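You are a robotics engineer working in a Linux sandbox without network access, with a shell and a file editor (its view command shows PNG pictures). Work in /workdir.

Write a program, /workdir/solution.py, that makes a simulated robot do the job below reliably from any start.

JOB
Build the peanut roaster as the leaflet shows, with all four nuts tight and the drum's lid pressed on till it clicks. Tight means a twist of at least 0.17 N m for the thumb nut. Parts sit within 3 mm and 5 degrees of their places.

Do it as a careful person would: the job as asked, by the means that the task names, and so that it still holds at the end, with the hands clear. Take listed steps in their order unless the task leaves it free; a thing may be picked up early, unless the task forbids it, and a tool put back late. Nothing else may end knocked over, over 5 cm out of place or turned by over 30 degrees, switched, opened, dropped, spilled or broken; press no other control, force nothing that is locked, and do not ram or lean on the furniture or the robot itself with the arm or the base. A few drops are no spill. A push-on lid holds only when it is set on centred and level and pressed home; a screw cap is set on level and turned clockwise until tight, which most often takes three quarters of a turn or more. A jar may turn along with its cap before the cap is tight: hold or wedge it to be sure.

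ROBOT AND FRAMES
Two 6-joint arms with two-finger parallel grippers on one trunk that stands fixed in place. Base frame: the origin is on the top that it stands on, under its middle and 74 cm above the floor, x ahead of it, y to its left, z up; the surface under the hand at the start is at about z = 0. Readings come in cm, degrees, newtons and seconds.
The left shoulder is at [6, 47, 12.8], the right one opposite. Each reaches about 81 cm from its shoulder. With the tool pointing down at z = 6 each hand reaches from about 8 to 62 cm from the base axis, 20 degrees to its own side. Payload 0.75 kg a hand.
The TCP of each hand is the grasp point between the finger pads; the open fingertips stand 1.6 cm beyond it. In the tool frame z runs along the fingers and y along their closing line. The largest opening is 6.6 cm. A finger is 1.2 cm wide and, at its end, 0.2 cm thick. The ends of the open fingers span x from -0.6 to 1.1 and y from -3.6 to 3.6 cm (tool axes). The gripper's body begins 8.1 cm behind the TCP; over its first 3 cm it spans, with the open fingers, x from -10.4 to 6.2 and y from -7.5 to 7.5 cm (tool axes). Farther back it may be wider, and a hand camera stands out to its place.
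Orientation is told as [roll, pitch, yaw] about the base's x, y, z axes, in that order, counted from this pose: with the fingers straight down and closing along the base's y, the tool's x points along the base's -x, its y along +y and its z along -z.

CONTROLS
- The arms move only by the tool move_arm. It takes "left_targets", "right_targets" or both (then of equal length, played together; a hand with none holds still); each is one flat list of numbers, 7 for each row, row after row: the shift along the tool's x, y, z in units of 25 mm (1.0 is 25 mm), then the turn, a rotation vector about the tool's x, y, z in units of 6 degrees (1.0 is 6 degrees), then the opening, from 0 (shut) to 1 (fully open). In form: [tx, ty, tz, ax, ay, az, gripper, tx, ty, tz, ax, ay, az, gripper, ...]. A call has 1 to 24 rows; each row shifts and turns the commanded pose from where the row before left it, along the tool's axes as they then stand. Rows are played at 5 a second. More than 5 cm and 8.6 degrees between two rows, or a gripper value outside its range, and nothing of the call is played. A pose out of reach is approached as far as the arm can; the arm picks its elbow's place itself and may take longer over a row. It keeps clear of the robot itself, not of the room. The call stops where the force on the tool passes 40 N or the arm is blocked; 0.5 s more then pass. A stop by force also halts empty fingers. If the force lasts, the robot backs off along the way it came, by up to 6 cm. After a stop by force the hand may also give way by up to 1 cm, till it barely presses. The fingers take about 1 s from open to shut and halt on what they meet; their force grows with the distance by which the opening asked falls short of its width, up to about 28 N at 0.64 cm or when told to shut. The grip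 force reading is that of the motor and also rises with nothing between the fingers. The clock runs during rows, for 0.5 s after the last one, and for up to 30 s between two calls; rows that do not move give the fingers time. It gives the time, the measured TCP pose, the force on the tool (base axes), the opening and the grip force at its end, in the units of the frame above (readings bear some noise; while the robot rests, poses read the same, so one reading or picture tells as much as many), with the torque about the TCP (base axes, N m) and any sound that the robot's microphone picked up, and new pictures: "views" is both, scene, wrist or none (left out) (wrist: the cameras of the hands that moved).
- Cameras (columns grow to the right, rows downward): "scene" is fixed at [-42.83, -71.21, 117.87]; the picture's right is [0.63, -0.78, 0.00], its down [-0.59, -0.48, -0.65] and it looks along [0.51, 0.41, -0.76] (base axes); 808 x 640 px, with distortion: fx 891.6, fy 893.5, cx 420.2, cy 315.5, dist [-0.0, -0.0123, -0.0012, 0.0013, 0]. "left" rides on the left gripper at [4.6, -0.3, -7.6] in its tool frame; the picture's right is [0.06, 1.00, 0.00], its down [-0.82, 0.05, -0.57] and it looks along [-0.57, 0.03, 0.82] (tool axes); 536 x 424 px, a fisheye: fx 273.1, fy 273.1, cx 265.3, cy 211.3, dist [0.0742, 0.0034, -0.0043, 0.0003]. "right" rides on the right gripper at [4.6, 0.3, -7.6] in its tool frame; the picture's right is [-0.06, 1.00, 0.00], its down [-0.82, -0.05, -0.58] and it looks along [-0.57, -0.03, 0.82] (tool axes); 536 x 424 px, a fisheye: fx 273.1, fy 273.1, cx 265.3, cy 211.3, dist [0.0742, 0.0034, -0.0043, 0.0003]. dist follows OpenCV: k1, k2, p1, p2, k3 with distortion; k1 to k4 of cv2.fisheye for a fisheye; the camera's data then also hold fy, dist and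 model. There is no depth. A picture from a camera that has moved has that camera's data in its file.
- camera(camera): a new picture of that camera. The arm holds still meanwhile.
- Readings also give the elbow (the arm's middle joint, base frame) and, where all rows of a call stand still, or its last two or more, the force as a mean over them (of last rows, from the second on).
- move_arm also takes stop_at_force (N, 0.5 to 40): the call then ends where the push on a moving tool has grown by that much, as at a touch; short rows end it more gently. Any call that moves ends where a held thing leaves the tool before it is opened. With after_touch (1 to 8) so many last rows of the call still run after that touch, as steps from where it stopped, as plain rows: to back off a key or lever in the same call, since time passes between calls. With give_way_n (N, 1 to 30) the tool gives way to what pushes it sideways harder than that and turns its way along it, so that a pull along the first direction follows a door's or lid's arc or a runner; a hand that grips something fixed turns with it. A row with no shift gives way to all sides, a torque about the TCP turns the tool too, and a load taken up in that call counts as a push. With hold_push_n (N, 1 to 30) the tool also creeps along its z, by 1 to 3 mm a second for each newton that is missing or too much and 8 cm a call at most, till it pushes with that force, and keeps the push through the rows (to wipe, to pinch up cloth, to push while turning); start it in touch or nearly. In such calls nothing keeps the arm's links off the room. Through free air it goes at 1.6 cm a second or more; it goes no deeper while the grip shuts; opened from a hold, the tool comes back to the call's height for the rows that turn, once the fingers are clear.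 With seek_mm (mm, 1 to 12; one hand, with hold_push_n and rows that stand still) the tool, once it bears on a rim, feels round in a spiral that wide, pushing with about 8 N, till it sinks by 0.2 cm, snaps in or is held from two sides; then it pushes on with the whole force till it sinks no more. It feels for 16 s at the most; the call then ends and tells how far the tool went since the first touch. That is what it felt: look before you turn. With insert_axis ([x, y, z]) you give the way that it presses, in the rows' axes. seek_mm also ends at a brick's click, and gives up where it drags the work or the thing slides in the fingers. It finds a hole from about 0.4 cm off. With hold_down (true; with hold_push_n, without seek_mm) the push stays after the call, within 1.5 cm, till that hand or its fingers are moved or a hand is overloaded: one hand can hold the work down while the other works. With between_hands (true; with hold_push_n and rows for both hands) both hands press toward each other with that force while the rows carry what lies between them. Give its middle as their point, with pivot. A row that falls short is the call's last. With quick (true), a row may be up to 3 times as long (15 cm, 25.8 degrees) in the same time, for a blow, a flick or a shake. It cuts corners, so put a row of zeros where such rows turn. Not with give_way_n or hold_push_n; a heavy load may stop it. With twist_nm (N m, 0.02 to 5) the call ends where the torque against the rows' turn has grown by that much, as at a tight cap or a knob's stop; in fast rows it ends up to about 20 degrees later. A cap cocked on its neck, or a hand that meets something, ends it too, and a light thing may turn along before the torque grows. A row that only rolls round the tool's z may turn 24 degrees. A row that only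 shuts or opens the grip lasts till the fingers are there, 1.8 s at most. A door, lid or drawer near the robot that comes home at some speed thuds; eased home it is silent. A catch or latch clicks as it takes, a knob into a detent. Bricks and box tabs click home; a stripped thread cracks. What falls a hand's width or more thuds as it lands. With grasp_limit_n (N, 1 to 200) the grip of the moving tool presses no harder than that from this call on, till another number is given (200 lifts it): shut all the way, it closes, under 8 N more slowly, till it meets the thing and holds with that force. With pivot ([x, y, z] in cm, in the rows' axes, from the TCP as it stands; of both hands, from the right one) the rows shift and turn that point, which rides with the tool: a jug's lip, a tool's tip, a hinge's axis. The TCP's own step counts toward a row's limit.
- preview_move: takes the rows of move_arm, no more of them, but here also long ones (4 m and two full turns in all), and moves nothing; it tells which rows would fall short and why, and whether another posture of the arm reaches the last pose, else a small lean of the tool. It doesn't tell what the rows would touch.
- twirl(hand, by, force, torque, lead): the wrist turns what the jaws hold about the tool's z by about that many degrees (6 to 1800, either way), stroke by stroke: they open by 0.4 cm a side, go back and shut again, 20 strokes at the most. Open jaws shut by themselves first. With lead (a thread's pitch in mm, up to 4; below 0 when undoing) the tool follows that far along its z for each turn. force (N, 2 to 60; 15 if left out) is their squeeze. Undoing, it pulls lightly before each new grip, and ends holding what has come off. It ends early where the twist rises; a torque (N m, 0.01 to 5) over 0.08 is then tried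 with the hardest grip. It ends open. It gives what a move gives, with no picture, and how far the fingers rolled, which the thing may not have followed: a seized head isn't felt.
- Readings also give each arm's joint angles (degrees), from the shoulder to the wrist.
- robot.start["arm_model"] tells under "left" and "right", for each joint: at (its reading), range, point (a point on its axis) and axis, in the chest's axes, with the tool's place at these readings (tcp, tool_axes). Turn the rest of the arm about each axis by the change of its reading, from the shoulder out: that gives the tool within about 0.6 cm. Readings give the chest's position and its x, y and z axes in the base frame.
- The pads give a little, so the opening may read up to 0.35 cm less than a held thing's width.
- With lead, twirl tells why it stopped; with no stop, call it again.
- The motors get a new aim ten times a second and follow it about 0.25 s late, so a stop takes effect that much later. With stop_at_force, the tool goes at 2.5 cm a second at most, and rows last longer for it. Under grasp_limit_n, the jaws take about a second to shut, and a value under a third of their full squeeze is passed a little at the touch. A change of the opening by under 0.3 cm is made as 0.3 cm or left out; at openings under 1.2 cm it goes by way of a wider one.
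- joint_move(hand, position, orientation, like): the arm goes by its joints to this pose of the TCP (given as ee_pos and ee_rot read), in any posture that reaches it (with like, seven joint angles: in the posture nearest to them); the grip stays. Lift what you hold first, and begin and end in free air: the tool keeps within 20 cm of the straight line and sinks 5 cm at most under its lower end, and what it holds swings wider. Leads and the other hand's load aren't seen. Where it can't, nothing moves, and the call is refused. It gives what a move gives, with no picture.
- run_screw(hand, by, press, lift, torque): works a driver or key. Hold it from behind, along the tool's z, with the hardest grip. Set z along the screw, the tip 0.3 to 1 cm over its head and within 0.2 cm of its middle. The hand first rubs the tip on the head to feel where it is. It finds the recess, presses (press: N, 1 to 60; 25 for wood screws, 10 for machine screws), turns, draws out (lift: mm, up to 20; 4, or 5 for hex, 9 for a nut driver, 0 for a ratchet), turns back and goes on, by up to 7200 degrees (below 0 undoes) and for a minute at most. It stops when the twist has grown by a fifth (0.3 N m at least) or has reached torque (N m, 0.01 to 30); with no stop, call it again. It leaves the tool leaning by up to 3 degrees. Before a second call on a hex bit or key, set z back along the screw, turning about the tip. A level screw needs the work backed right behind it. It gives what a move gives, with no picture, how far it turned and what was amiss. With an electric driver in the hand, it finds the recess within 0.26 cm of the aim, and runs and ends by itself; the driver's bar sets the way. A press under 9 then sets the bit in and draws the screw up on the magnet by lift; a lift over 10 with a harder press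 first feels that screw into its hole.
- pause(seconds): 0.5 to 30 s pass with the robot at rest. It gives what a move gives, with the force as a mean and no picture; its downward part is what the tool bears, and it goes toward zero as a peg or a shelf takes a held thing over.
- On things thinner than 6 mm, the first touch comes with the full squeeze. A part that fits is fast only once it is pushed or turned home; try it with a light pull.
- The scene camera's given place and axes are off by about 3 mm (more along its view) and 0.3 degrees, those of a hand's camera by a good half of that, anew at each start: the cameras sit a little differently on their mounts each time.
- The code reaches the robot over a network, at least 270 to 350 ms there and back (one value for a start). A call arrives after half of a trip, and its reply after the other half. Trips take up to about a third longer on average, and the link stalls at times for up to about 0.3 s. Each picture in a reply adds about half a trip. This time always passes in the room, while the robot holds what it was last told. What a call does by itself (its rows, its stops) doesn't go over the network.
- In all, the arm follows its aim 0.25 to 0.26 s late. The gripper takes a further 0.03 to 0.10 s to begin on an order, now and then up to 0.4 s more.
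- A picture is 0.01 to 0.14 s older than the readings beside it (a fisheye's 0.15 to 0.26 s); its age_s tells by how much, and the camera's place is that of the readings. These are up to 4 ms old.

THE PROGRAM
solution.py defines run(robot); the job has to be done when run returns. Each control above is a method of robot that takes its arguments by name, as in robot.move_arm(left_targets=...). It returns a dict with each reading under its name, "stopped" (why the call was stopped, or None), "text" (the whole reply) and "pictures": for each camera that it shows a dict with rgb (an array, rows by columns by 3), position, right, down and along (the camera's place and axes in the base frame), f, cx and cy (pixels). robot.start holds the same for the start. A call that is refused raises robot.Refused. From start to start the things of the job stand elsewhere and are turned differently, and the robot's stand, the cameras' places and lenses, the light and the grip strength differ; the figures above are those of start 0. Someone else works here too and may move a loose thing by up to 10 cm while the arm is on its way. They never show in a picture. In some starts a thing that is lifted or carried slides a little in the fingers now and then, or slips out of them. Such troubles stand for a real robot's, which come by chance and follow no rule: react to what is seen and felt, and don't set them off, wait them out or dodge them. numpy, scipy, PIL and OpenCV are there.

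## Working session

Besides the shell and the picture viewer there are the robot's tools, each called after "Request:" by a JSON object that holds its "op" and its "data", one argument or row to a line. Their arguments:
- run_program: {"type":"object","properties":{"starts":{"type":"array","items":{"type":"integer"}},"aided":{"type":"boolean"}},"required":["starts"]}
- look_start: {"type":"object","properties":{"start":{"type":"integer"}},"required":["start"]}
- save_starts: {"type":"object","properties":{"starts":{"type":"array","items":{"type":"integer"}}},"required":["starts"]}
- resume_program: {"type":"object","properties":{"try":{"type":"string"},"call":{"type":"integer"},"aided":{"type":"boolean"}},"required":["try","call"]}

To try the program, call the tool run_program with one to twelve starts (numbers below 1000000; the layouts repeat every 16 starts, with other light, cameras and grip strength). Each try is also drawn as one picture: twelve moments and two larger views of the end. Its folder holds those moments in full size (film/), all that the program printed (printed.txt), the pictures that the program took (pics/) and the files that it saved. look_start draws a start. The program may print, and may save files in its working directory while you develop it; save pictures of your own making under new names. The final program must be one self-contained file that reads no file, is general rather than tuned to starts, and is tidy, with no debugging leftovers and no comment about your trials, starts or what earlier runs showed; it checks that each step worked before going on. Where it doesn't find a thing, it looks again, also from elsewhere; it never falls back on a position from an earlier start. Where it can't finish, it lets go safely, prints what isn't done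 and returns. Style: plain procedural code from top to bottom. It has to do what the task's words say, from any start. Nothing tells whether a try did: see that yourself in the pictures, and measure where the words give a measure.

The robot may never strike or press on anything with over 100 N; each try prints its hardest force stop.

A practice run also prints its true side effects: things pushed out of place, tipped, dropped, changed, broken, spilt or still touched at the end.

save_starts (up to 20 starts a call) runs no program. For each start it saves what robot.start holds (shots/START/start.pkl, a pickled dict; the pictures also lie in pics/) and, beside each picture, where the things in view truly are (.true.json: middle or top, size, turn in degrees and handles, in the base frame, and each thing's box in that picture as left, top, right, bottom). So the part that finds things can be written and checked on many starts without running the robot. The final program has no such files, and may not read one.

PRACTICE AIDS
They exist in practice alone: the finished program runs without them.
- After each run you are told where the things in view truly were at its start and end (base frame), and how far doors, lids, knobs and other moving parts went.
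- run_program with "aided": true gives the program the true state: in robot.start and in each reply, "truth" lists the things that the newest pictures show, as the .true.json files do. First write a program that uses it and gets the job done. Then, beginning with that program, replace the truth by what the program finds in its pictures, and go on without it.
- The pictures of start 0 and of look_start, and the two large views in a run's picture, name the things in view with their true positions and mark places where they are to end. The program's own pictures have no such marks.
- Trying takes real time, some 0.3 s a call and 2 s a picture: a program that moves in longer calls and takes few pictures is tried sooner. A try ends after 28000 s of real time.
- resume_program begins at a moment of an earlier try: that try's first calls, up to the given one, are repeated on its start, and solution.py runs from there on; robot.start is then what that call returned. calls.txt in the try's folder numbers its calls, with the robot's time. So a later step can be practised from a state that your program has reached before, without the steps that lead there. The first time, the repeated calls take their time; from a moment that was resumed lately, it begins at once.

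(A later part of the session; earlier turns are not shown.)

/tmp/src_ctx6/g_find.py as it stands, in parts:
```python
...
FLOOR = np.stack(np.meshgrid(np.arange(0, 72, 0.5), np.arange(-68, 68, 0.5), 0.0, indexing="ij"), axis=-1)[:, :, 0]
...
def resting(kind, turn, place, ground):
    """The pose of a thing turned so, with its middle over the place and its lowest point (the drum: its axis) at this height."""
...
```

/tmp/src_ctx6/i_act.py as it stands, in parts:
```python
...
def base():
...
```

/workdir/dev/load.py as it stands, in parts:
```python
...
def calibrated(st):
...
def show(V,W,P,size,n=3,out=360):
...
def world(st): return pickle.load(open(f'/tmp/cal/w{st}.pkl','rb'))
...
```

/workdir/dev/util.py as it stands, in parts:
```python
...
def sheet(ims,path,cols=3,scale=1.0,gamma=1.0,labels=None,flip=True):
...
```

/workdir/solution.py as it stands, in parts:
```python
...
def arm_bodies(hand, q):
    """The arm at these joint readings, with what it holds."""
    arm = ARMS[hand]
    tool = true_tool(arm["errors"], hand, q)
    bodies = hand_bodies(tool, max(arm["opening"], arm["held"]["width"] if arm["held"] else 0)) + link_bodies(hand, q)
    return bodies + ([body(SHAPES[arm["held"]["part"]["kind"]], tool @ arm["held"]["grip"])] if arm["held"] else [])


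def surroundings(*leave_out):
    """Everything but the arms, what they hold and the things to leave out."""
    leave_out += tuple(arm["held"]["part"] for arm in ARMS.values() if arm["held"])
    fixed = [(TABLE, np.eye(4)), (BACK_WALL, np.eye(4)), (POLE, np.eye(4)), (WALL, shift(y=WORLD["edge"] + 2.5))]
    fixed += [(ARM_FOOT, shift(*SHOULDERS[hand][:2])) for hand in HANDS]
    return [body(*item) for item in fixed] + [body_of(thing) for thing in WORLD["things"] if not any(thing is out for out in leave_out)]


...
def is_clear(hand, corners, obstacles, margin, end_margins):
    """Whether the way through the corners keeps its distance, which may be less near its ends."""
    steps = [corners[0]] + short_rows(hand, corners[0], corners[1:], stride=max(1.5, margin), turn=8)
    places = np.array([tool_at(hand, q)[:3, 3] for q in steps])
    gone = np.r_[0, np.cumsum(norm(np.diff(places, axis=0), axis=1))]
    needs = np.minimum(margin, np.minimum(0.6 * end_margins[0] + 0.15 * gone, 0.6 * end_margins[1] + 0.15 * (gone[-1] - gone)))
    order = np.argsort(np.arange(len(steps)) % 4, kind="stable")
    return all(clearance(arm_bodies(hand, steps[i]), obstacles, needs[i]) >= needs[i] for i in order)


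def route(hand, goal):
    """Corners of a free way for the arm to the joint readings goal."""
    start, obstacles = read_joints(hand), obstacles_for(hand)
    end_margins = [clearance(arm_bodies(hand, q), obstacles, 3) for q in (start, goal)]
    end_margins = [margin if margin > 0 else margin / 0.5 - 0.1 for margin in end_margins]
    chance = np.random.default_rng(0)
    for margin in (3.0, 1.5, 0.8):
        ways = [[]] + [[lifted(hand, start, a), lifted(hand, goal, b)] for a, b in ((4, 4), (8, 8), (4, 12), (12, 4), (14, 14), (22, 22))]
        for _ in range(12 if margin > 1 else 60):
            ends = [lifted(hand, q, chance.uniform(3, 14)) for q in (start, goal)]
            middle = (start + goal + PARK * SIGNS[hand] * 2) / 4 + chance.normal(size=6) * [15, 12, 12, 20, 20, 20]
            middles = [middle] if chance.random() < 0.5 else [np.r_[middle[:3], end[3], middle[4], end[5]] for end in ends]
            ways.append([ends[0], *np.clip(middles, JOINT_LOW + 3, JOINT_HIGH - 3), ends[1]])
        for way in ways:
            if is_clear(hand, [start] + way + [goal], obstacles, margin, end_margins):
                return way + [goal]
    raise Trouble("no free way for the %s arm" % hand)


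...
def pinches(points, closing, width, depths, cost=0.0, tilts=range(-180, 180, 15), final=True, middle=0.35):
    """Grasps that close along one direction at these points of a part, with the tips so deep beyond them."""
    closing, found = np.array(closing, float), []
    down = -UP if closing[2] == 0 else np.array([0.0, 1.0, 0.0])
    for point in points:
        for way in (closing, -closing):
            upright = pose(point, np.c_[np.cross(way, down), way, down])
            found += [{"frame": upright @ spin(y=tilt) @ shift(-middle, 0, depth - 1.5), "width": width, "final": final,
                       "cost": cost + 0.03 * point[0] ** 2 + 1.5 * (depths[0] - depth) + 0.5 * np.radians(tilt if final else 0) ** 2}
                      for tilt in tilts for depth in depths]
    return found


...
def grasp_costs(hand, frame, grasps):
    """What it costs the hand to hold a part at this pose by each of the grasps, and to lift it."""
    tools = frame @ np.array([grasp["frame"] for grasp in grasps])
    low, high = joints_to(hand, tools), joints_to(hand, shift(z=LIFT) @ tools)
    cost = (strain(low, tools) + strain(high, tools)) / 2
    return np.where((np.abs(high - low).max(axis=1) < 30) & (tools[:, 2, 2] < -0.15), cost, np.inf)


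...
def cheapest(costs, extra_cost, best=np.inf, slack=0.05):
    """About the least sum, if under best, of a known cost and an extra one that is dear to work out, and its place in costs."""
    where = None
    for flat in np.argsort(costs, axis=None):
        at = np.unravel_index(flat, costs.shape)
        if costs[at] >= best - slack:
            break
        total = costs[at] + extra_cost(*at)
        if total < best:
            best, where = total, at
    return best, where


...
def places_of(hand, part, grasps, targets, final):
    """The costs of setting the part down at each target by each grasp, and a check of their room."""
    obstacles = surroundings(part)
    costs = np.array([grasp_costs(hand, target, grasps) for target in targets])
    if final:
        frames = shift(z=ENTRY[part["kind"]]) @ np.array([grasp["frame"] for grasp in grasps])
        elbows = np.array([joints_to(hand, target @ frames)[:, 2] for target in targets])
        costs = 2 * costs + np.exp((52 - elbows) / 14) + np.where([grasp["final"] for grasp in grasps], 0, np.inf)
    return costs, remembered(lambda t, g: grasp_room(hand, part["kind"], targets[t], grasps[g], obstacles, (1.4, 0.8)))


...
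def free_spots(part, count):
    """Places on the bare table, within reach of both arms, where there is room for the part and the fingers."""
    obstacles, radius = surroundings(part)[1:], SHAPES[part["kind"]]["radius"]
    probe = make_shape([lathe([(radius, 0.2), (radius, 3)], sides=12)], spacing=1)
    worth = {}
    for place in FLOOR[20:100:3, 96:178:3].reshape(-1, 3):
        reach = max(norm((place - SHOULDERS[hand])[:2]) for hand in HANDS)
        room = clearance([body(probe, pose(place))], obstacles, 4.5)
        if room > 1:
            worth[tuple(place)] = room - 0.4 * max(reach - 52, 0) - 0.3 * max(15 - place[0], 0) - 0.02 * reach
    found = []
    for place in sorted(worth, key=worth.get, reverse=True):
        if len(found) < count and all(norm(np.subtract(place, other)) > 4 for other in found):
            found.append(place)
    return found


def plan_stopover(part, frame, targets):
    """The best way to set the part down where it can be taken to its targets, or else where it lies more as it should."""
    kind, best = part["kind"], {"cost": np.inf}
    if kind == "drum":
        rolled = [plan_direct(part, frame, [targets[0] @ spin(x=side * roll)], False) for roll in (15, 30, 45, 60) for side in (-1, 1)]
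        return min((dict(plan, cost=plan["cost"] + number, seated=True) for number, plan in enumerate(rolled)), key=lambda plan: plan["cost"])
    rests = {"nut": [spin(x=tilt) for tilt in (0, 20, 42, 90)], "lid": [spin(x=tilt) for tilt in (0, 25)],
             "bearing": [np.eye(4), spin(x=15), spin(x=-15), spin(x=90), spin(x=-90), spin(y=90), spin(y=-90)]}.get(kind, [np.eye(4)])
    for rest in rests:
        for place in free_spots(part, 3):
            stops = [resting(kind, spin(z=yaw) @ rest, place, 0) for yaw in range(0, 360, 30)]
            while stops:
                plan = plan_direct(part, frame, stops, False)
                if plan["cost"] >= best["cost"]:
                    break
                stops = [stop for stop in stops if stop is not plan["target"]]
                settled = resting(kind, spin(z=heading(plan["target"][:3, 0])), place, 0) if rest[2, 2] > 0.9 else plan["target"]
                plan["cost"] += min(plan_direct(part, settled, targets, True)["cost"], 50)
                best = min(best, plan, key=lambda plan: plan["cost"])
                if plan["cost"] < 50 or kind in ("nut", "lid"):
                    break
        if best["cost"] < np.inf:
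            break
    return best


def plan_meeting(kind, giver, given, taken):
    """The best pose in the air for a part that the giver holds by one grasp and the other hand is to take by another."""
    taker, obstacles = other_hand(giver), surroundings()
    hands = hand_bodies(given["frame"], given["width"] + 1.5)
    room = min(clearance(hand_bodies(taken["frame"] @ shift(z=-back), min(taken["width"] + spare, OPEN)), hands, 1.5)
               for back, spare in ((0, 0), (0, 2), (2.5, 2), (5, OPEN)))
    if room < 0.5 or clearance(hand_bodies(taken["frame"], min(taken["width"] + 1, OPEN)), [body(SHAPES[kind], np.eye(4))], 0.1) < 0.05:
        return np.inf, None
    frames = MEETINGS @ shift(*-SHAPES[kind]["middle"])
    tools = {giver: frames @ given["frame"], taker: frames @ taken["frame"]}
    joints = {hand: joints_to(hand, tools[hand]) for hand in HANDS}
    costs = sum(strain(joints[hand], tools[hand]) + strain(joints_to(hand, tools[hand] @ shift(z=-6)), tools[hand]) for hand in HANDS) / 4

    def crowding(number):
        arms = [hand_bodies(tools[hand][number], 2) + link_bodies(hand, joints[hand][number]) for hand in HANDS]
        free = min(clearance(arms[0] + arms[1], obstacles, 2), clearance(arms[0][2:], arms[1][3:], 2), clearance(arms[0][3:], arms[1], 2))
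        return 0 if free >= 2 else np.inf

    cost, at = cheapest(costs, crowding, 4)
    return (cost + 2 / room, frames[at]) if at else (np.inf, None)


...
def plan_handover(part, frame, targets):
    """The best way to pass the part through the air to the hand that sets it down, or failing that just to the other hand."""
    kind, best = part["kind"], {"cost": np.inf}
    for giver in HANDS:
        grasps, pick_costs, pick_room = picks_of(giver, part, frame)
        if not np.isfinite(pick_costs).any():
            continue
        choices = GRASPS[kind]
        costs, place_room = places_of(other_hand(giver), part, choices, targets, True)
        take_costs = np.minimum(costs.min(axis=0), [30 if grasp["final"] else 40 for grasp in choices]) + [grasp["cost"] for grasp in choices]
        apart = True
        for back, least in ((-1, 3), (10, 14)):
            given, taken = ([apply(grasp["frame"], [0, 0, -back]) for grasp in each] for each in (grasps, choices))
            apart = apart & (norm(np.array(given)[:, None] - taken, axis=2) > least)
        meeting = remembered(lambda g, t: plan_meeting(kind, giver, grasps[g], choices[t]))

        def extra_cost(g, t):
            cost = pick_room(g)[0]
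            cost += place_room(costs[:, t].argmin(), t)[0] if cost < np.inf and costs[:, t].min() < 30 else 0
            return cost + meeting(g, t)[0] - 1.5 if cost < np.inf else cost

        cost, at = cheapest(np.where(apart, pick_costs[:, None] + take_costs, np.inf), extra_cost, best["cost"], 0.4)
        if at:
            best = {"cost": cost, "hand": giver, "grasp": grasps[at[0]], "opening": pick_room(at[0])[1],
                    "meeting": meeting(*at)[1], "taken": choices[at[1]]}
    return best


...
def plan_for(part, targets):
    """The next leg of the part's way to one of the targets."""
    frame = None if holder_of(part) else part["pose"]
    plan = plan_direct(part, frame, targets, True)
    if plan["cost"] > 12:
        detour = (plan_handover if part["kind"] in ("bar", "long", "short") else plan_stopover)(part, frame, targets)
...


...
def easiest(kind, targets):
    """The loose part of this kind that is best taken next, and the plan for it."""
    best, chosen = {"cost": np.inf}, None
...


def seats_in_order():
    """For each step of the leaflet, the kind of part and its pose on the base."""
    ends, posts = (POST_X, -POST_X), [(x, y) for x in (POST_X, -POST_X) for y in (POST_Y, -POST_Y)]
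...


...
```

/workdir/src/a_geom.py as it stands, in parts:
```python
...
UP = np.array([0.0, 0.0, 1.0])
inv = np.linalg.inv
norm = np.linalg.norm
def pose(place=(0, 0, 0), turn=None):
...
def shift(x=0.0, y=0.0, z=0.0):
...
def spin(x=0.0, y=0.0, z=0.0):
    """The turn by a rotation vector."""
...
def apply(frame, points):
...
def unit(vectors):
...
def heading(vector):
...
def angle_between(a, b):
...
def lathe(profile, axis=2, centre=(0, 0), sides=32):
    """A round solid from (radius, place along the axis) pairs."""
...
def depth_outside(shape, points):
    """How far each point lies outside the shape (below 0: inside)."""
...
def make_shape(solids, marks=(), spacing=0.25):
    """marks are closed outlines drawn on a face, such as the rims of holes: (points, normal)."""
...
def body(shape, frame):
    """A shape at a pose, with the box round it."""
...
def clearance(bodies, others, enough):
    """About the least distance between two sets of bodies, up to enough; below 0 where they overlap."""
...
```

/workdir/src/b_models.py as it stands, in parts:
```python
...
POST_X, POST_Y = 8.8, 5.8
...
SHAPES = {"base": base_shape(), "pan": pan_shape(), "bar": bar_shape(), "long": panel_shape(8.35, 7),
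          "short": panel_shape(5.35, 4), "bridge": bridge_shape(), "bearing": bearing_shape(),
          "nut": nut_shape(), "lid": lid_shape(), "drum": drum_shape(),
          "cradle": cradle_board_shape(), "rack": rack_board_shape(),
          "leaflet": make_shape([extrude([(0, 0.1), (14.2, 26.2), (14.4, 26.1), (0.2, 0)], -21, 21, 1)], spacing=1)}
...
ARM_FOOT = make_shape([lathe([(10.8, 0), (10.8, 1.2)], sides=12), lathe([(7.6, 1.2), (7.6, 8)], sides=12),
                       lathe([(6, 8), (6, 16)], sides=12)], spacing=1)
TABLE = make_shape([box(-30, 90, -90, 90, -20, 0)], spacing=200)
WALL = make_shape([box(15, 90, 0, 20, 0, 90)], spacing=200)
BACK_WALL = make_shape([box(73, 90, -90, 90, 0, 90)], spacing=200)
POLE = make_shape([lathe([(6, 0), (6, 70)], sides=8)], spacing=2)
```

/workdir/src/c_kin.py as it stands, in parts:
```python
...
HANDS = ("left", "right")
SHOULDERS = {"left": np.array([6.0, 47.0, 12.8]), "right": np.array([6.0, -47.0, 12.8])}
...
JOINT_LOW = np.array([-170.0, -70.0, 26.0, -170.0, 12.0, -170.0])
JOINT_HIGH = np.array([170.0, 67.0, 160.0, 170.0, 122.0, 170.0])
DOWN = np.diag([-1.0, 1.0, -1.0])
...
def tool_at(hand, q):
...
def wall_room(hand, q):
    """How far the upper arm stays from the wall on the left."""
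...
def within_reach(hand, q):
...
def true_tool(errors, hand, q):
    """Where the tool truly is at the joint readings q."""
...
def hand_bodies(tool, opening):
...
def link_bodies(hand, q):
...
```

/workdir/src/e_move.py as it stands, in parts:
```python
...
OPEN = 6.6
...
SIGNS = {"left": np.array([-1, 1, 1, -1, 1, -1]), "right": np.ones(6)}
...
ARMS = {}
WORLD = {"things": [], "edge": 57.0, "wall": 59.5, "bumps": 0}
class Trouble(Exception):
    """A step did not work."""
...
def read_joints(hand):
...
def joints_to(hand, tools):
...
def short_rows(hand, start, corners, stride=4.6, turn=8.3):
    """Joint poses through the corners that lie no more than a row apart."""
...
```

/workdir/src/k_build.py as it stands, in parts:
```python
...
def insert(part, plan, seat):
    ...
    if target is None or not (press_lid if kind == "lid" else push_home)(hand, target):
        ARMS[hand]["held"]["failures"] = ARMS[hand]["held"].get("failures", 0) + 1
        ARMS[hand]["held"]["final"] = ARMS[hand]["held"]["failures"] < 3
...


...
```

```bash
cd /workdir && cat > src/h_plan.py <<'E'


# ---------------------------------------------------------------- room and routes

PARK = np.array([10.0, -15, 105, 0, 90, 0])


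def other_hand(hand):
    return HANDS[1 - HANDS.index(hand)]


def body_of(thing):
    return body(SHAPES[thing["kind"]], thing["pose"])


def middle_of(thing):
    return apply(thing["pose"], SHAPES[thing["kind"]]["middle"])


def known_but(*things):
    return [thing for thing in WORLD["things"] if not thing.get("lost") and not any(thing is other for other in things)]


def arm_bodies(hand, q):
    """The arm at these joint readings, with what it holds."""
    arm = ARMS[hand]
    tool = true_tool(arm["errors"], hand, q)
    bodies = hand_bodies(tool, max(arm["opening"], arm["held"]["width"] if arm["held"] else 0)) + link_bodies(hand, q)
    return bodies + ([body(SHAPES[arm["held"]["part"]["kind"]], tool @ arm["held"]["grip"])] if arm["held"] else [])


def surroundings(*leave_out):
    """Everything but the arms, what they hold and the things to leave out."""
    leave_out += tuple(arm["held"]["part"] for arm in ARMS.values() if arm["held"])
    fixed = [(TABLE, np.eye(4)), (BACK_WALL, np.eye(4)), (POLE, np.eye(4)), (WALL, shift(y=WORLD["wall"]))]
    fixed += [(ARM_FOOT, shift(*SHOULDERS[hand][:2])) for hand in HANDS]
    return [body(*item) for item in fixed] + [body_of(thing) for thing in known_but(*leave_out)]


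def obstacles_for(hand):
    return surroundings() + arm_bodies(other_hand(hand), read_joints(other_hand(hand)))


def strain(hand, tools):
    """How awkward these tool poses are for the arm; endless where it cannot take them."""
    q, lean = joints_to(hand, tools), np.arccos(np.clip(-tools[..., 2, 2], -1, 1))
    near_limits = np.exp((JOINT_LOW - q) / 7) + np.exp((q - JOINT_HIGH) / 7)
    cost = lean ** 2 + near_limits @ [1, 1, 2, 1, 2, 1] + (q[..., 3] / 120) ** 2 + (q[..., 5] / 300) ** 2
    return np.where(within_reach(hand, q), cost + np.exp(-np.abs(wall_room(hand, q))), np.inf)


def lifted(hand, q, height):
    """Joint readings that have the tool so much higher, nearer to the shoulder or farther from it where that is needed."""
    tool = true_tool(ARMS[hand]["errors"], hand, q)
    inward = unit((SHOULDERS[hand] - tool[:3, 3]) * [1, 1, 0])
    pulls = sorted(np.arange(-np.ceil(1.5 * height), 1.5 * height), key=abs)
    higher = joints_to(hand, np.array([shift(*(height * UP + pull * inward)) @ tool for pull in pulls]))
    return next(iter(higher[within_reach(hand, higher) & (np.abs(higher - q).max(axis=1) < 70)]), q)


def is_clear(hand, corners, obstacles, margin, end_margins):
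    """Whether the way through the corners keeps its distance, which may be less near its ends."""
    steps = [corners[0]] + short_rows(hand, corners[0], corners[1:], stride=max(1.5, margin), turn=8)
    rooms = wall_room(hand, np.array(steps))
    if rooms.min() < min(rooms[0], 0.1) - 0.1:
        return False
    places = np.array([tool_at(hand, q)[:3, 3] for q in steps])
    gone = np.r_[0, np.cumsum(norm(np.diff(places, axis=0), axis=1))]
    needs = np.minimum(margin, np.minimum(0.6 * end_margins[0] + 0.15 * gone, 0.6 * end_margins[1] + 0.15 * (gone[-1] - gone)))
    order = np.argsort(np.arange(len(steps)) % 4, kind="stable")
    return all(clearance(arm_bodies(hand, steps[i]), obstacles, needs[i]) >= needs[i] for i in order)


def route(hand, goal):
    """Corners of a free way for the arm to the joint readings goal; after a bump it keeps farther off."""
    start, obstacles, bumps = read_joints(hand), obstacles_for(hand), WORLD["bumps"]
    leaving, arriving = (clearance(arm_bodies(hand, q), obstacles, 3) for q in (start, goal))
    chance = np.random.default_rng(bumps)
    for margin in (3.0 + min(bumps, 4), 1.5, 0.8) if arriving > 0 else ():
        ways = [[]] + [[lifted(hand, start, a), lifted(hand, goal, b)] for a, b in ((4, 4), (8, 8), (4, 12), (12, 4), (14, 14), (22, 22))]
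        for _ in range(12 if margin > 1 else 90):
            ends = [lifted(hand, q, chance.uniform(3, 14)) if chance.random() < 0.7 else drawn_back(hand, q, chance.uniform(3, 10)) for q in (start, goal)]
            middle = (start + goal + PARK * SIGNS[hand] * 2) / 4 + chance.normal(size=6) * [15, 12, 12, 20, 20, 20]
            middles = [middle] if chance.random() < 0.5 else [np.r_[middle[:3], end[3], middle[4], end[5]] for end in ends]
            ways.append([ends[0], *np.clip(middles, JOINT_LOW + 3, JOINT_HIGH - 3), ends[1]])
        for way in ways:
            if is_clear(hand, [start] + way + [goal], obstacles, margin, (leaving if leaving > 0 else 2 * leaving - 0.3, arriving)):
                return way + [goal]
    raise Trouble("no free way for the %s arm" % hand)


def drawn_back(hand, q, distance):
    """Joint readings that have the tool drawn back along its fingers, where the arm can do that."""
    back = joints_to(hand, true_tool(ARMS[hand]["errors"], hand, q) @ shift(z=-distance))
    return back if within_reach(hand, back) and np.abs(back - q).max() < 70 else q


# ---------------------------------------------------------------- grasps

LIFT = 5.0
ENTRY = {"pan": 0.3, "bar": 0.6, "long": 5.2, "short": 5.2, "bridge": 2.0, "nut": 0.6, "bearing": 2.25, "drum": 1.6, "lid": 0.75}


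def pinches(points, closing, width, depths, cost=0.0, tilts=range(-180, 180, 15), final=True, middle=0.35):
    """Grasps that close along one direction at these points of a part, with the tips so deep beyond them.

    Only with a final one is the part set into its seat.
    """
    closing, found = np.array(closing, float), []
    down = -UP if closing[2] == 0 else np.array([0.0, 1.0, 0.0])
    for point in points:
        for way in (closing, -closing):
            upright = pose(point, np.c_[np.cross(way, down), way, down])
            found += [{"frame": upright @ spin(y=tilt) @ shift(-middle, 0, depth - 1.5), "width": width, "final": final, "shallow": depths[0] < 0.25,
                       "cost": cost + 0.03 * point[0] ** 2 + 1.5 * (depths[0] - depth) + 0.5 * np.radians(tilt if final else 0) ** 2}
                      for tilt in tilts for depth in depths]
    return found


def all_grasps():
    x_axis, y_axis, z_axis = np.eye(3)
    around = [spin(z=yaw)[:3, 0] for yaw in range(0, 180, 15)]
    leaning, along = range(-60, 61, 10), (0, -1.8, 1.8, -3.4, 3.4)
    grasps = {
        "bar": pinches([(x, 0, 1.2) for x in along], y_axis, 0.8, (0.7, 0.35, -0.05))
        + pinches([(x, 0, 1.0) for x in along], z_axis, 2.0, (0.2, 0), final=False)
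        + pinches([(x, 0, 1.21) for x in (-4.45, 4.45)], z_axis, 1.58, (0.2, 0), final=False),
        "pan": pinches([(x, y, 1.3) for x in (0, -3.2, 3.2) for y in (-4.25, 4.25)], y_axis, 0.3, (0.65,), tilts=leaning)
        + pinches([(x, 0, 1.3) for x in (-7.1, 7.1)], x_axis, 0.3, (0.65,), tilts=leaning),
        "bridge": pinches([(0, 0, 2.9)], y_axis, 1.36, (1.0,)) + pinches([(0, 0, 4.4)], x_axis, 4.14, (0.9, 0.4), 0.2)
        + pinches([(x, 0, 0.38) for x in (-3.6, 3.6)], y_axis, 2.0, (0.22,), 1.0, final=False)
        + pinches([(x, 0, 0.38) for x in (-3.6, 3.6)], z_axis, 0.75, (0.6,), 1.0, final=False),
        "bearing": pinches([(0, 0, 0.65)], y_axis, 2.2, (0.4,), tilts=range(-120, 121, 15))
        + pinches([(0, 0, 1.6)], x_axis, 2.2, (0.8, 0.3), 1.0, final=False)
        + pinches([(-1.1, 0, 1.8), (1.1, 0, 1.8)], y_axis, 2.2, (0.5,), 1.0, final=False),
        "nut": [grasp for way in around for grasp in pinches([(0, 0, 1.0)], way, 2.4, (0.45,), tilts=[0], middle=0.3)
                + pinches([(0, 0, 0.95)], way, 2.4, (0.4,), 2.5, (-20, -10, 10, 20))
                + pinches([(0, 0, 0.95)], way, 2.4, (0.4,), 0.2, [tilt for tilt in range(-180, 180, 10) if tilt], False)],
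        "lid": [grasp for way in around for grasp in pinches([(0, 0, 1.95)], way, 1.4, (0.6,), tilts=leaning)
                + pinches([(0, 0, 0.6)], way, 4.62, (0.3,), 1.0, range(-180, 180, 15), False)],
        "drum": [grasp for way in around for grasp in pinches([(0, 0, 5.15)], way, 4.06, (0.7, 0.3), abs(way[1]), range(-90, 91, 10))]}
    for kind, places, end in (("long", along, 7.2), ("short", (0, -1.5, 1.5, -3, 3), 4.3)):
        grasps[kind] = (pinches([(x, 0, 4.0) for x in places], y_axis, 0.3, (1.1,))
                        + pinches([(x, 0, 1.1) for x in places[::2] + places[3:4]], y_axis, 0.3, (1.1,), 0.3, range(-180, 180, 30), False)
                        + pinches([(x, 0, z) for x in (-end, end) for z in (1.1, 4.0)], y_axis, 0.3, (1.1,), 0.3, range(-180, 180, 30), False)
                        + pinches([(x, 0, 2.55) for x in places + (-0.8 * end, 0.8 * end)], z_axis, 5.1, (0.03,), 0, (-180, -165, -15, 0, 15, 165), False))
    return {kind: [grasp for grasp in choices if fits_round(kind, grasp["frame"], grasp["width"] + 1.4)] for kind, choices in grasps.items()}


def fits_round(kind, tool, opening):
    """Whether the open hand, at this pose in a part's frame, is clear of the part."""
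    return clearance(hand_bodies(tool, min(opening, OPEN)), [body(SHAPES[kind], np.eye(4))], 0.06) > 0.05


GRASPS = all_grasps()


def grasp_costs(hand, frame, grasps):
    """What it costs the hand to hold a part at this pose by each of the grasps, and to lift it."""
    low = frame @ np.array([grasp["frame"] for grasp in grasps])
    high = shift(z=LIFT) @ low
    smooth = np.abs(joints_to(hand, high) - joints_to(hand, low)).max(axis=1) < 30
    return np.where(smooth & (low[:, 2, 2] < -0.15), (strain(hand, low) + strain(hand, high)) / 2, np.inf)


def grasp_room(hand, kind, frame, grasp, obstacles, spare_widths):
    """The cost of the hand's nearness to other things in this grasp, the best opening of its fingers and their way out."""
    tool, best = frame @ grasp["frame"], (np.inf, None, None)
    links = link_bodies(hand, joints_to(hand, tool))
    for spare in spare_widths:
        opening, touch = min(grasp["width"] + spare, OPEN), 0
        least = clearance(hand_bodies(tool, opening), obstacles, 0.3)
        if least <= 0.06:
            least, touch = clearance(hand_bodies(shift(z=0.25) @ tool, opening), obstacles, 0.3), 2
        if least <= 0.06 or not fits_round(kind, grasp["frame"], opening):
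            continue
        above = min(clearance(hand_bodies(shift(z=rise) @ tool, opening) + links, obstacles, 1.0) for rise in (0.8, 2.5, LIFT))
        for way, bother in ((UP, 0), (-tool[:3, 2], 0.3)) if above > 0.1 else ():
            tools = np.array([shift(*distance * way) @ tool for distance in (0.8, 1.6, 3, 4.5)])
            if all(fits_round(kind, each, opening) for each in inv(frame) @ tools) and (way is UP or np.isfinite(strain(hand, tools)).all() and
                                                                                        all(clearance(hand_bodies(each, opening), obstacles, 0.1) >= 0.1 for each in tools)):
                best = min(best, (touch + bother + 0.03 / least + 0.4 / above + 0.8 / spare - 0.9, opening, way), key=lambda option: option[0])
                break
        if best[0] < 0.3:
            break
    return best


def cheapest(costs, extra_cost, best=np.inf, slack=0.05):
    """About the least sum, if under best, of a known cost and an extra one that is dear to work out, and its place in costs."""
    where = None
    for flat in np.argsort(costs, axis=None):
        at = np.unravel_index(flat, costs.shape)
        if costs[at] >= best - slack:
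            break
        total = costs[at] + extra_cost(*at)
        if total < best:
            best, where = total, at
    return best, where


def remembered(function):
    known = {}
    return lambda *key: known[key] if key in known else known.setdefault(key, function(*key))


def picks_of(part, frame):
    """For each hand, the grasps by which it might take the part at this pose (None: by which it holds it), their costs and a check of their room."""
    kind, obstacles = part["kind"], surroundings(part)

    def picks(hand):
        if frame is None:
            held = ARMS[hand]["held"]
            return [dict(held, frame=inv(held["grip"]))], np.zeros(1), lambda number: (0.0, None, None)
        grasps = GRASPS[kind]
        costs = grasp_costs(hand, frame, grasps) + [grasp["cost"] for grasp in grasps]
        return grasps, costs, remembered(lambda number: grasp_room(hand, kind, frame, grasps[number], obstacles, (2.2, 1.4, 0.8, 0.45)))

    return {hand: picks(hand) for hand in HANDS if frame is not None or ARMS[hand]["held"]}


def places_of(hand, part, grasps, targets, final):
    """The costs of setting the part down at each target by each grasp, and a check of their room."""
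    obstacles = surroundings(part)
    costs = np.array([grasp_costs(hand, target, grasps) for target in targets])
    if final:
        frames = shift(z=ENTRY[part["kind"]]) @ np.array([grasp["frame"] for grasp in grasps])
        elbows = np.array([joints_to(hand, target @ frames)[:, 2] for target in targets])
        rolls = np.array([[min(angle_between(target[:3, 2], UP), 20) + angle_between(target[:3, 2], UP)] for target in targets])
        costs = 2 * costs + np.exp((52 - elbows) / 14) + 0.1 * rolls + np.where([grasp["final"] for grasp in grasps], 0, np.inf)
    return costs, remembered(lambda t, g: grasp_room(hand, part["kind"], targets[t], grasps[g], obstacles, (1.4, 0.8)))


def plan_direct(part, picks, targets, final):
    """The best way for one hand to take the part, by one of the picks, to one of the targets."""
    best = {"cost": np.inf}
    for hand, (grasps, pick_costs, pick_room) in picks.items():
        if np.isfinite(pick_costs).any():
            costs, place_room = places_of(hand, part, grasps, targets, final)
            cost, at = cheapest(costs + pick_costs, lambda t, g: pick_room(g)[0] + (place_room(t, g)[0] if pick_room(g)[0] < np.inf else 0), best["cost"])
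            if at:
                best = {"cost": cost, "hand": hand, "grasp": grasps[at[1]], "opening": pick_room(at[1])[1], "way in": pick_room(at[1])[2],
                        "target": targets[at[0]], "release": place_room(*at)[1], "way out": place_room(*at)[2], "final": final}
    return best


def free_spots(part, count):
    """Places on the bare table, within reach of both arms, where there is room for the part and the fingers."""
    obstacles, radius = surroundings(part)[1:], SHAPES[part["kind"]]["radius"]
    probe = make_shape([lathe([(radius, 0.2), (radius, 3)], sides=12)], spacing=1)
    worth = {}
    for place in FLOOR[20:100:3, 96:178:3].reshape(-1, 3):
        reach = max(norm((place - SHOULDERS[hand])[:2]) for hand in HANDS)
        room = clearance([body(probe, pose(place))], obstacles, 4.5)
        if room > 1 - 0.4 * max(radius - 3, 0):
            worth[tuple(place)] = room - 0.4 * max(reach - 52, 0) - 0.3 * max(15 - place[0], 0) - 0.02 * reach
    found = []
    for place in sorted(worth, key=worth.get, reverse=True):
        if len(found) < count and all(norm(np.subtract(place, other)) > 4 for other in found):
            found.append(place)
    return found


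def stops_at(part, place, rest):
    """The poses, turned all round, in which the part has room to lie so at this place."""
    stops, obstacles = [resting(part["kind"], spin(z=yaw) @ rest, place, 0) for yaw in range(0, 360, 30)], surroundings(part)[1:]
    return [stop for stop in stops if clearance([body(SHAPES[part["kind"]], stop)], obstacles, 0.6) >= 0.6]


# How a part may be set down for a while, the better ways first; from the first so many it falls upright.
STOPOVERS = {"nut": (2, [spin(x=tilt) for tilt in (0, 20, 42, 90, 180)]), "lid": (3, [spin(x=tilt) for tilt in (0, 25, 50, 135)]),
             "bridge": (3, [spin(x=tilt) for tilt in (0, 12, -12, 86, -86)]), "pan": (1, [np.eye(4)]),
             "bearing": (3, [spin(x=tilt) for tilt in (0, 15, -15, 90, -90)] + [spin(y=90), spin(y=-90), spin(x=180)])}


def plan_stopover(part, picks, targets):
    """The best way to set the part down where it can be taken to its targets, or else where it lies more as it should."""
    kind, best, places = part["kind"], {"cost": np.inf}, free_spots(part, 3)
    upright, rests = STOPOVERS[kind]
    better = [stop for place in places[:1] for rest in rests[:upright] for stop in stops_at(part, place, rest)]
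    for number, rest in enumerate(rests):
        for place in places:
            stops = stops_at(part, place, rest)
            for _ in range(min(len(stops), 1 if number < upright and kind in ("nut", "lid") else 4)):
                plan = plan_direct(part, picks, stops, False)
                if plan["cost"] >= best["cost"]:
                    break
                stops = [stop for stop in stops if stop is not plan["target"]]
                settled = resting(kind, spin(z=heading(plan["target"][:3, 0])), place, 0) if number < upright else plan["target"]
                next_picks = picks_of(part, settled)
                onward = plan_direct(part, next_picks, targets, True)["cost"]
                if onward > 12 and number >= upright and better:
                    onward = min(onward, 12 + plan_direct(part, next_picks, better, False)["cost"])
                plan["cost"] += min(onward, 40 + number) + 0.5 * (number > 0)
                best = min(best, plan, key=lambda plan: plan["cost"])
                if onward < 16:
                    break
        if best["cost"] < 24:
            break
    return best


MEETINGS = np.array([pose(place, turn) for place in ((17, 0, 16), (22, 0, 24), (30, 0, 26)) for turn in Rotation.random(1500, random_state=0).as_matrix()])


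def plan_meeting(kind, giver, given, taken):
    """The best pose in the air for a part that the giver holds by one grasp and the other hand is to take by another."""
    taker, obstacles = other_hand(giver), surroundings()
    hands = hand_bodies(given["frame"], given["width"] + 1.5)
    room = min(clearance(hand_bodies(taken["frame"] @ shift(z=-back), min(taken["width"] + spare, OPEN)), hands, 1.5)
               for back, spare in ((0, 0), (0, 2), (2.5, 2), (5, OPEN)))
    if room < 0.5:
        return np.inf, None
    frames = MEETINGS @ shift(*-SHAPES[kind]["middle"])
    tools = {giver: frames @ given["frame"], taker: frames @ taken["frame"]}
    costs = sum(strain(hand, tools[hand] @ shift(z=-back)) for hand in HANDS for back in (0, 6)) / 4 + 0.06 * (MEETINGS[:, 2, 3] - 16)

    def crowding(number):
        arms = [hand_bodies(tools[hand][number], 2) + link_bodies(hand, joints_to(hand, tools[hand][number])) for hand in HANDS]
        around = arms[0] + arms[1] + [body(SHAPES[kind], frames[number])] + [each for hand in HANDS for each in hand_bodies(tools[hand][number] @ shift(z=-6), OPEN)]
        free = min(clearance(around, obstacles, 2), clearance(arms[0][2:], arms[1][3:], 2), clearance(arms[0][3:], arms[1], 2))
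        return 0 if free >= 2 else np.inf

    cost, at = cheapest(costs, crowding, 4.5)
    return (cost + 2 / room, frames[at]) if at else (np.inf, None)


def plan_handover(part, picks, targets):
    """The best way to pass the part through the air to the hand that sets it down, or failing that just to the other hand."""
    kind, best = part["kind"], {"cost": np.inf}
    for giver, (grasps, pick_costs, pick_room) in picks.items():
        choices = GRASPS[kind]
        costs, place_room = places_of(other_hand(giver), part, choices, targets, True)
        take_costs = np.minimum(costs.min(axis=0), [30 if grasp["final"] else 40 for grasp in choices]) + [grasp["cost"] for grasp in choices]
        apart = np.array([not grasp["shallow"] for grasp in choices])
        for back, least in ((-1, min(3, SHAPES[kind]["radius"] - 2.5)), (10, 14)):
            given, taken = ([apply(grasp["frame"], [0, 0, -back]) for grasp in each] for each in (grasps, choices))
            apart = apart & (norm(np.array(given)[:, None] - taken, axis=2) > least)
        meeting = remembered(lambda g, t: plan_meeting(kind, giver, grasps[g], choices[t]))

        def extra_cost(g, t):
            cost = pick_room(g)[0]
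            cost += place_room(costs[:, t].argmin(), t)[0] if cost < np.inf and costs[:, t].min() < 30 else 0
            return cost + meeting(g, t)[0] - 1.5 if cost < np.inf else cost

        cost, at = cheapest(np.where(apart, pick_costs[:, None] + take_costs, np.inf), extra_cost, best["cost"], 1.0)
        if at:
            best = {"cost": cost, "hand": giver, "grasp": grasps[at[0]], "opening": pick_room(at[0])[1], "way in": pick_room(at[0])[2],
                    "meeting": meeting(*at)[1], "taken": choices[at[1]]}
    return best


def holder_of(part):
    return next((hand for hand in HANDS if ARMS[hand]["held"] and ARMS[hand]["held"]["part"] is part), None)


def plan_for(part, targets, detours=True):
    """The next leg of the part's way to one of the targets."""
    kind, holder = part["kind"], holder_of(part)
    picks = picks_of(part, None if holder else part["pose"])
    plan = plan_direct(part, picks, targets, True)
    plan["cost"] += 5 * ARMS[holder]["held"]["failures"] if holder else 0
    planners = [plan_stopover] if kind in STOPOVERS else [] if kind == "drum" else [plan_handover]
    for planner in planners if detours and plan["cost"] > 12 else ():
        detour = planner(part, picks, targets)
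        plan = min(plan, dict(detour, cost=detour["cost"] + 6), key=lambda plan: plan["cost"])
    return plan


def loose_parts(kind):
    return [thing for thing in known_but() if thing["kind"] == kind and "seat" not in thing]


def easiest(kind, targets):
    """The loose part of this kind that is best taken next, and the plan for it."""
    best, chosen = {"cost": np.inf}, None
    for detours in (False, True):
        for part in sorted(loose_parts(kind), key=lambda part: norm(part["pose"][:3, 3] - targets[0][:3, 3])):
            plan = plan_for(part, targets, detours)
            plan["cost"] += 4 * part.get("misses", 0)
            if plan["cost"] < best["cost"]:
                best, chosen = plan, part
            if best["cost"] < 12:
                return chosen, best
    return chosen, best


def pick_cost(part, frame):
    """About the least that it costs to take the part at this pose."""
    best = np.inf
    for _, costs, room in picks_of(part, frame).values():
        best = cheapest(costs, lambda number: room(number)[0], best, 1.0)[0]
    return best


def plan_drag(part):
    """The hand, the tool pose at which its shut fingers press on a part that cannot be taken, and the shift that frees it best."""
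    shape, obstacles, middle = SHAPES[part["kind"]], surroundings(part), middle_of(part)
    steps = np.arange(-4, 4.1, 0.4)
    columns = middle + np.stack(np.meshgrid(steps, steps, np.arange(5, -3, -0.1), indexing="ij"), axis=-1).reshape(-1, 80, 3)
    inside = (depth_outside(shape, apply(inv(part["pose"]), columns.reshape(-1, 3))) < 0).reshape(-1, 80)
    tops = sorted((column[hits.argmax()] for column, hits in zip(columns, inside) if hits.any()), key=lambda top: norm((top - middle)[:2]))
    stuck = min(clearance([body(shape, shift(z=0.25) @ part["pose"])], obstacles, 0.05), 0.05)
    shifts = [spin(z=way)[:3, 0] * distance for distance in (2.5, 5) for way in range(0, 360, 30)]
    shifts = [each for each in shifts if all(clearance([body(shape, shift(*(share * each + 0.25 * UP)) @ part["pose"])], obstacles, 0.05) >= stuck - 0.03
                                             for share in (0.25, 0.5, 0.75, 1))]
    shifts.sort(key=lambda each: min(pick_cost(part, shift(*each) @ part["pose"]), 20) + 0.3 * norm((middle + each - [16, 0, 0])[:2]))
    for each in shifts:
        for top in tops[:120:3]:
            for hand in HANDS:
                turns = [spin(*lean * np.cross(unit((top - SHOULDERS[hand]) * [1, 1, 0]), UP)) @ spin(z=yaw) for lean in (0, 25) for yaw in range(0, 360, 30)]
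                tools = np.array([shift(*top) @ turn @ pose(turn=DOWN) @ shift(-0.4, 0, -1.5) for turn in turns])
                costs = sum(strain(hand, shift(*aside) @ tools) for aside in (0 * UP, LIFT * UP, each))

                def crowding(number):
                    hands = [hand_bodies(shift(*(share * each + 0.4 * UP)) @ tools[number], 0) for share in (0, 0.5, 1)]
                    free = min(clearance(hands[0], [body_of(part)], 0.1), *(clearance(bodies, obstacles, 0.1) for bodies in hands))
                    return 0 if free >= 0.1 else np.inf

                _, at = cheapest(costs, crowding)
                if at:
                    return hand, tools[at], each
    raise Trouble("the %s lies where it cannot be taken" % part["kind"])


def seats_in_order():
    """For each step of the leaflet, the kind of part and its pose on the base."""
    ends, posts = (POST_X, -POST_X), [(x, y) for x in (POST_X, -POST_X) for y in (POST_Y, -POST_Y)]
    return ([("pan", shift(z=1))] + [("bar", shift(x, 0, 1.98) @ spin(z=90)) for x in (4.8, 1.6, -1.6, -4.8)]
            + [("long", shift(0, y, 1)) for y in (POST_Y, -POST_Y)] + [("short", shift(x, 0, 1) @ spin(z=90)) for x in ends[::-1]]
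            + [("bridge", shift(x, 0, 6.2) @ spin(z=90)) for x in ends[::-1]] + [("nut", shift(x, y, 7.6)) for x, y in posts]
            + [("bearing", shift(x, 0, 9.97) @ spin(z=90)) for x in ends] + [("drum", shift(z=11.3)), ("lid", shift(z=16.45))])


def targets_for(kind, seat):
    """The poses in which a part of this kind may be set into the seat; the drum may be rolled upright afterwards."""
    if kind == "drum":
        return [seat @ spin(x=roll) for roll in sorted(range(-60, 61, 15), key=abs)]
    return [seat @ spin(z=yaw) for yaw in range(0, 360, 15 if kind in ("nut", "lid") else 180)]
E
cat > dev/plan.py <<'E'
exec(open('/workdir/dev/load.py').read())
t0=time.time()
for f in('f_survey','g_find','h_plan'): exec(open(f'/workdir/src/{f}.py').read())
def desc(p,frame):
    if p['cost']==np.inf: return 'NONE'
    h=p['hand'];t=frame@p['grasp']['frame'];s='%s c%.1f w%.1f o%.1f lean%.0f'%(h[0],p['cost'],p['grasp']['width'],p['opening'] or 0,angle_between(t[:3,2],-UP))
    if 'meeting' in p: return s+' HANDOVER z%.0f'%p['meeting'][2,3]
    t=p['target']@p['grasp']['frame'];return s+'>%.0f'%angle_between(t[:3,2],-UP)+('' if p['final'] else ' STOP')+(' tilt%.0f'%angle_between(p['target'][:3,2],UP) if p['target'][2,2]<.99 else '')
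def chain(part,T,p=None,legs=5):
    s='';kind=part['kind']
    for leg in range(legs):
        p=plan_for(part,T) if leg or p is None else p;s+=desc(p,part['pose'])+'; '
        for h in HANDS: ARMS[h]['held']=None
        if p['cost']==np.inf or p.get('final'): break
        if 'meeting' in p: part['pose']=p['meeting'];ARMS[other_hand(p['hand'])]['held']=dict(p['taken'],part=part,grip=inv(p['taken']['frame']),failures=0)
        else:
            up,rests=STOPOVERS[kind];t=p['target']
            part['pose']=resting(kind,spin(z=heading(t[:3,0])),apply(t,SHAPES[kind]['middle']),0) if t[2,2]>rests[up-1][2,2]-.01 else t
    for h in HANDS: ARMS[h]['held']=None
    return s,bool(p.get('final'))
def setup(st):
    B,V=calibrated(st);W=world(st);WORLD['things']=W;WORLD['wall']=60 if st in(0,3,11) else 65;W[0]['seat']=np.eye(4);return B
if __name__=='__main__' and 'LIB' not in globals():
  print('load',time.time()-t0,{k:len(v) for k,v in GRASPS.items()})
  for st in map(int,sys.argv[1:]):
    B=setup(st);out=[]
    for kind,seat in seats_in_order():
        T=targets_for(kind,B@seat);t0=time.time()
        part,p=easiest(kind,T);part=part or loose_parts(kind)[0];s=kind+'%s: '%('' if part['pose'][2,2]>.99 else '<%d'%angle_between(part['pose'][:3,2],UP))+chain(part,T,p)[0]
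        part['pose']=T[0];part['seat']=seat
        if time.time()-t0>10: s+='%.0fs'%(time.time()-t0)
        out.append(s)
    print(st,'\n  '.join(out) if os.environ.get('V') else ' | '.join(o for o in out if 'NONE' in o or o[-1]=='s' or o.count(';')>2 or 'HAND' in o or 'tilt' in o or '<' in o),flush=True)
E
(timeout 550 python dev/plan.py 3 11 0 1 2 4 > /tmp/p1.txt 2>&1 &) ; timeout 550 python dev/plan.py 9 10 5 6 7 8 > /tmp/p2.txt 2>&1; cat /tmp/p1.txt /tmp/p2.txt
```

```text
load 0.836336612701416 {'bar': 1356, 'pan': 180, 'bridge': 264, 'bearing': 226, 'nut': 960, 'lid': 888, 'drum': 770, 'long': 366, 'short': 454}
3 bar<81: r c11.2 w1.6 o3.0 lean8 HANDOVER z15; l c0.6 w0.8 o0.0 lean51>0; 20s | nut<48: l c12.1 w2.4 o4.6 lean17>60 STOP; l c0.3 w2.4 o4.6 lean0>0;  | bearing<18: l c1.4 w2.2 o4.4 lean3>15; 
load 0.8573577404022217 {'bar': 1356, 'pan': 180, 'bridge': 264, 'bearing': 226, 'nut': 960, 'lid': 888, 'drum': 770, 'long': 366, 'short': 454}
9 bar<9: r c1.2 w0.8 o3.0 lean8>15;  | nut<43: l c10.8 w2.4 o2.9 lean25>30 STOP; l c0.2 w2.4 o4.6 lean0>0;  | drum<56: l c9.5 w4.1 o6.3 lean19>28 tilt45;  | lid<13: l c1.1 w1.4 o3.6 lean7>20; 
10 bar<13: r c1.7 w0.8 o3.0 lean9>15;  | bar<11: r c3.8 w0.8 o3.0 lean19>30;  | short: r c9.1 w0.3 o2.5 lean30 HANDOVER z14; l c1.2 w0.3 o0.0 lean29>30;  | nut<57: NONE; 
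5 short: r c9.0 w0.3 o2.5 lean30 HANDOVER z13; l c1.2 w0.3 o0.0 lean28>30; 
6 short: r c9.0 w0.3 o2.5 lean30 HANDOVER z14; l c1.2 w0.3 o0.0 lean24>30;  | nut<45: l c8.4 w2.4 o3.8 lean26>20; 
7 bar<92: r c8.1 w2.0 o4.2 lean15 HANDOVER z15; l c0.6 w0.8 o0.0 lean35>0; 11s | short: r c8.8 w0.3 o2.5 lean30 HANDOVER z14; l c1.2 w0.3 o0.0 lean24>30;  | lid<14: l c1.1 w1.4 o3.6 lean6>20; 
8 bar<93: r c8.3 w1.6 o3.8 lean3 HANDOVER z15; l c0.5 w0.8 o0.0 lean51>0;  | short: r c9.1 w0.3 o2.5 lean30 HANDOVER z14; l c1.2 w0.3 o0.0 lean29>30;  | bearing<90: l c11.0 w2.2 o4.4 lean30>60 STOP; l c0.5 w2.2 o4.4 lean0>0;  | drum<55: l c3.1 w4.1 o6.3 lean38>30; 
```

```bash
cd /workdir && sleep 20; cat /tmp/p1.txt | tail -5; cat > /tmp/q1.py <<'E'
LIB=1
exec(open('/workdir/dev/plan.py').read())
ims=[]
for st in (10,11,3,9):
    B,V=calibrated(st);W=world(st);WORLD['things']=W;WORLD['wall']=60 if st in(0,3,11) else 65
    for n in loose_parts('nut'):
        if n['pose'][2,2]<.99:
            t0=time.time();c=pick_cost(n,n['pose'])
            print(st,n['pose'][:3,3],n['pose'][:3,2],n['merit'],'pick',c,time.time()-t0)
            ims+=show(V,W,middle_of(n),9,2,300)
sheet(ims,'/workdir/viz/a.png',4) if False else cv2.imwrite('/workdir/viz/a.png',np.vstack([np.hstack(ims[i:i+4]) for i in range(0,len(ims)-3,4)])[:,:,::-1])
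E
python /tmp/q1.py
```

```text
load 0.836336612701416 {'bar': 1356, 'pan': 180, 'bridge': 264, 'bearing': 226, 'nut': 960, 'lid': 888, 'drum': 770, 'long': 366, 'short': 454}
3 bar<81: r c11.2 w1.6 o3.0 lean8 HANDOVER z15; l c0.6 w0.8 o0.0 lean51>0; 20s | nut<48: l c12.1 w2.4 o4.6 lean17>60 STOP; l c0.3 w2.4 o4.6 lean0>0;  | bearing<18: l c1.4 w2.2 o4.4 lean3>15; 
10 [21.06 40.49  0.73] [-0.77  0.35  0.54] 0.6675300686304575 pick 0.5828310412001192 0.0340733528137207
11 [20.23 36.67  1.11] [-0.85  0.53  0.01] 0.7668643887976477 pick 0.982750261734009 0.04851388931274414
3 [26.13 11.41  0.5 ] [ 0.05 -0.75  0.66] 0.7394672163416429 pick 0.4900952725705753 0.013037919998168945
9 [19.95 46.44  0.46] [-0.53 -0.44  0.72] 0.8193467666621332 pick 2.1432395615284 0.21333742141723633
```

View /workdir/viz/a.png

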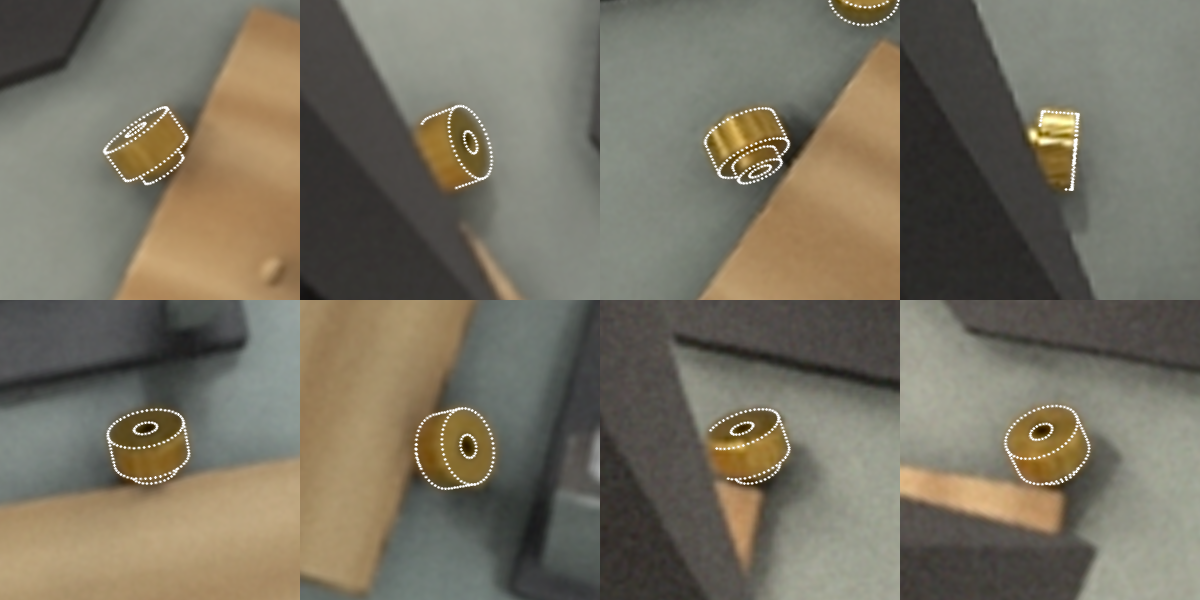

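```bash
cd /workdir && cat > /tmp/q2.py <<'E'
LIB=1
exec(open('/workdir/dev/plan.py').read())
for st in (10,11):
    B=setup(st)
    for kind,seat in seats_in_order()[:11]:
        p=loose_parts(kind)[0];p['pose']=B@seat;p['seat']=seat
    n=[n for n in loose_parts('nut') if n['pose'][2,2]<.99][0]
    pl=free_spots(n,3);print(pl)
    picks=picks_of(n,n['pose'])
    g,c,room=picks['left']
    t0=time.time()
    ok=[(round(angle_between(g[i]['frame'][:3,2],-UP)),round(angle_between((n['pose']@g[i]['frame'])[:3,2],-UP))) for i in np.nonzero(np.isfinite(c))[0] if room(i)[0]<np.inf]
    print(np.isfinite(c).sum(),len(ok),sorted(set(ok))[:30],time.time()-t0)
    for rest in STOPOVERS['nut'][1]:
        t0=time.time();stops=stops_at(n,pl[0],rest);p=plan_direct(n,picks,stops,False);print(len(stops),desc(p,n['pose']),'%.1fs'%(time.time()-t0))
E
timeout 500 python /tmp/q2.py; cat /tmp/p1.txt | tail -4
```

```text
[(np.float64(16.0), np.float64(-0.5), np.float64(0.0)), (np.float64(16.0), np.float64(4.0), np.float64(0.0)), (np.float64(16.0), np.float64(-5.0), np.float64(0.0))]
149 32 [(50, 14), (50, 26), (50, 37), (50, 48), (60, 3), (60, 13), (60, 25), (60, 26), (60, 38), (70, 13), (70, 18), (70, 19), (70, 29), (70, 41), (80, 23), (80, 26), (80, 35), (80, 47), (90, 33), (90, 35), (90, 43), (90, 53), (100, 51)] 0.556668758392334
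12 NONE 0.2s
12 NONE 0.1s
12 NONE 0.1s
12 NONE 0.1s
12 NONE 0.1s
[(np.float64(16.0), np.float64(-0.5), np.float64(0.0)), (np.float64(19.0), np.float64(2.5), np.float64(0.0)), (np.float64(19.0), np.float64(-3.5), np.float64(0.0))]
191 27 [(80, 17), (90, 1), (90, 14), (90, 31), (90, 46), (100, 11), (100, 18), (100, 19), (100, 32), (110, 21), (110, 26), (110, 37), (120, 31), (120, 34), (120, 42), (130, 41), (130, 43), (130, 49), (140, 52)] 0.6461648941040039
12 NONE 0.1s
12 NONE 0.1s
12 NONE 0.1s
12 NONE 0.1s
12 l c9.4 w2.4 o3.2 lean41>50 STOP tilt180 0.2s
load 0.836336612701416 {'bar': 1356, 'pan': 180, 'bridge': 264, 'bearing': 226, 'nut': 960, 'lid': 888, 'drum': 770, 'long': 366, 'short': 454}
3 bar<81: r c11.2 w1.6 o3.0 lean8 HANDOVER z15; l c0.6 w0.8 o0.0 lean51>0; 20s | nut<48: l c12.1 w2.4 o4.6 lean17>60 STOP; l c0.3 w2.4 o4.6 lean0>0;  | bearing<18: l c1.4 w2.2 o4.4 lean3>15; 
```

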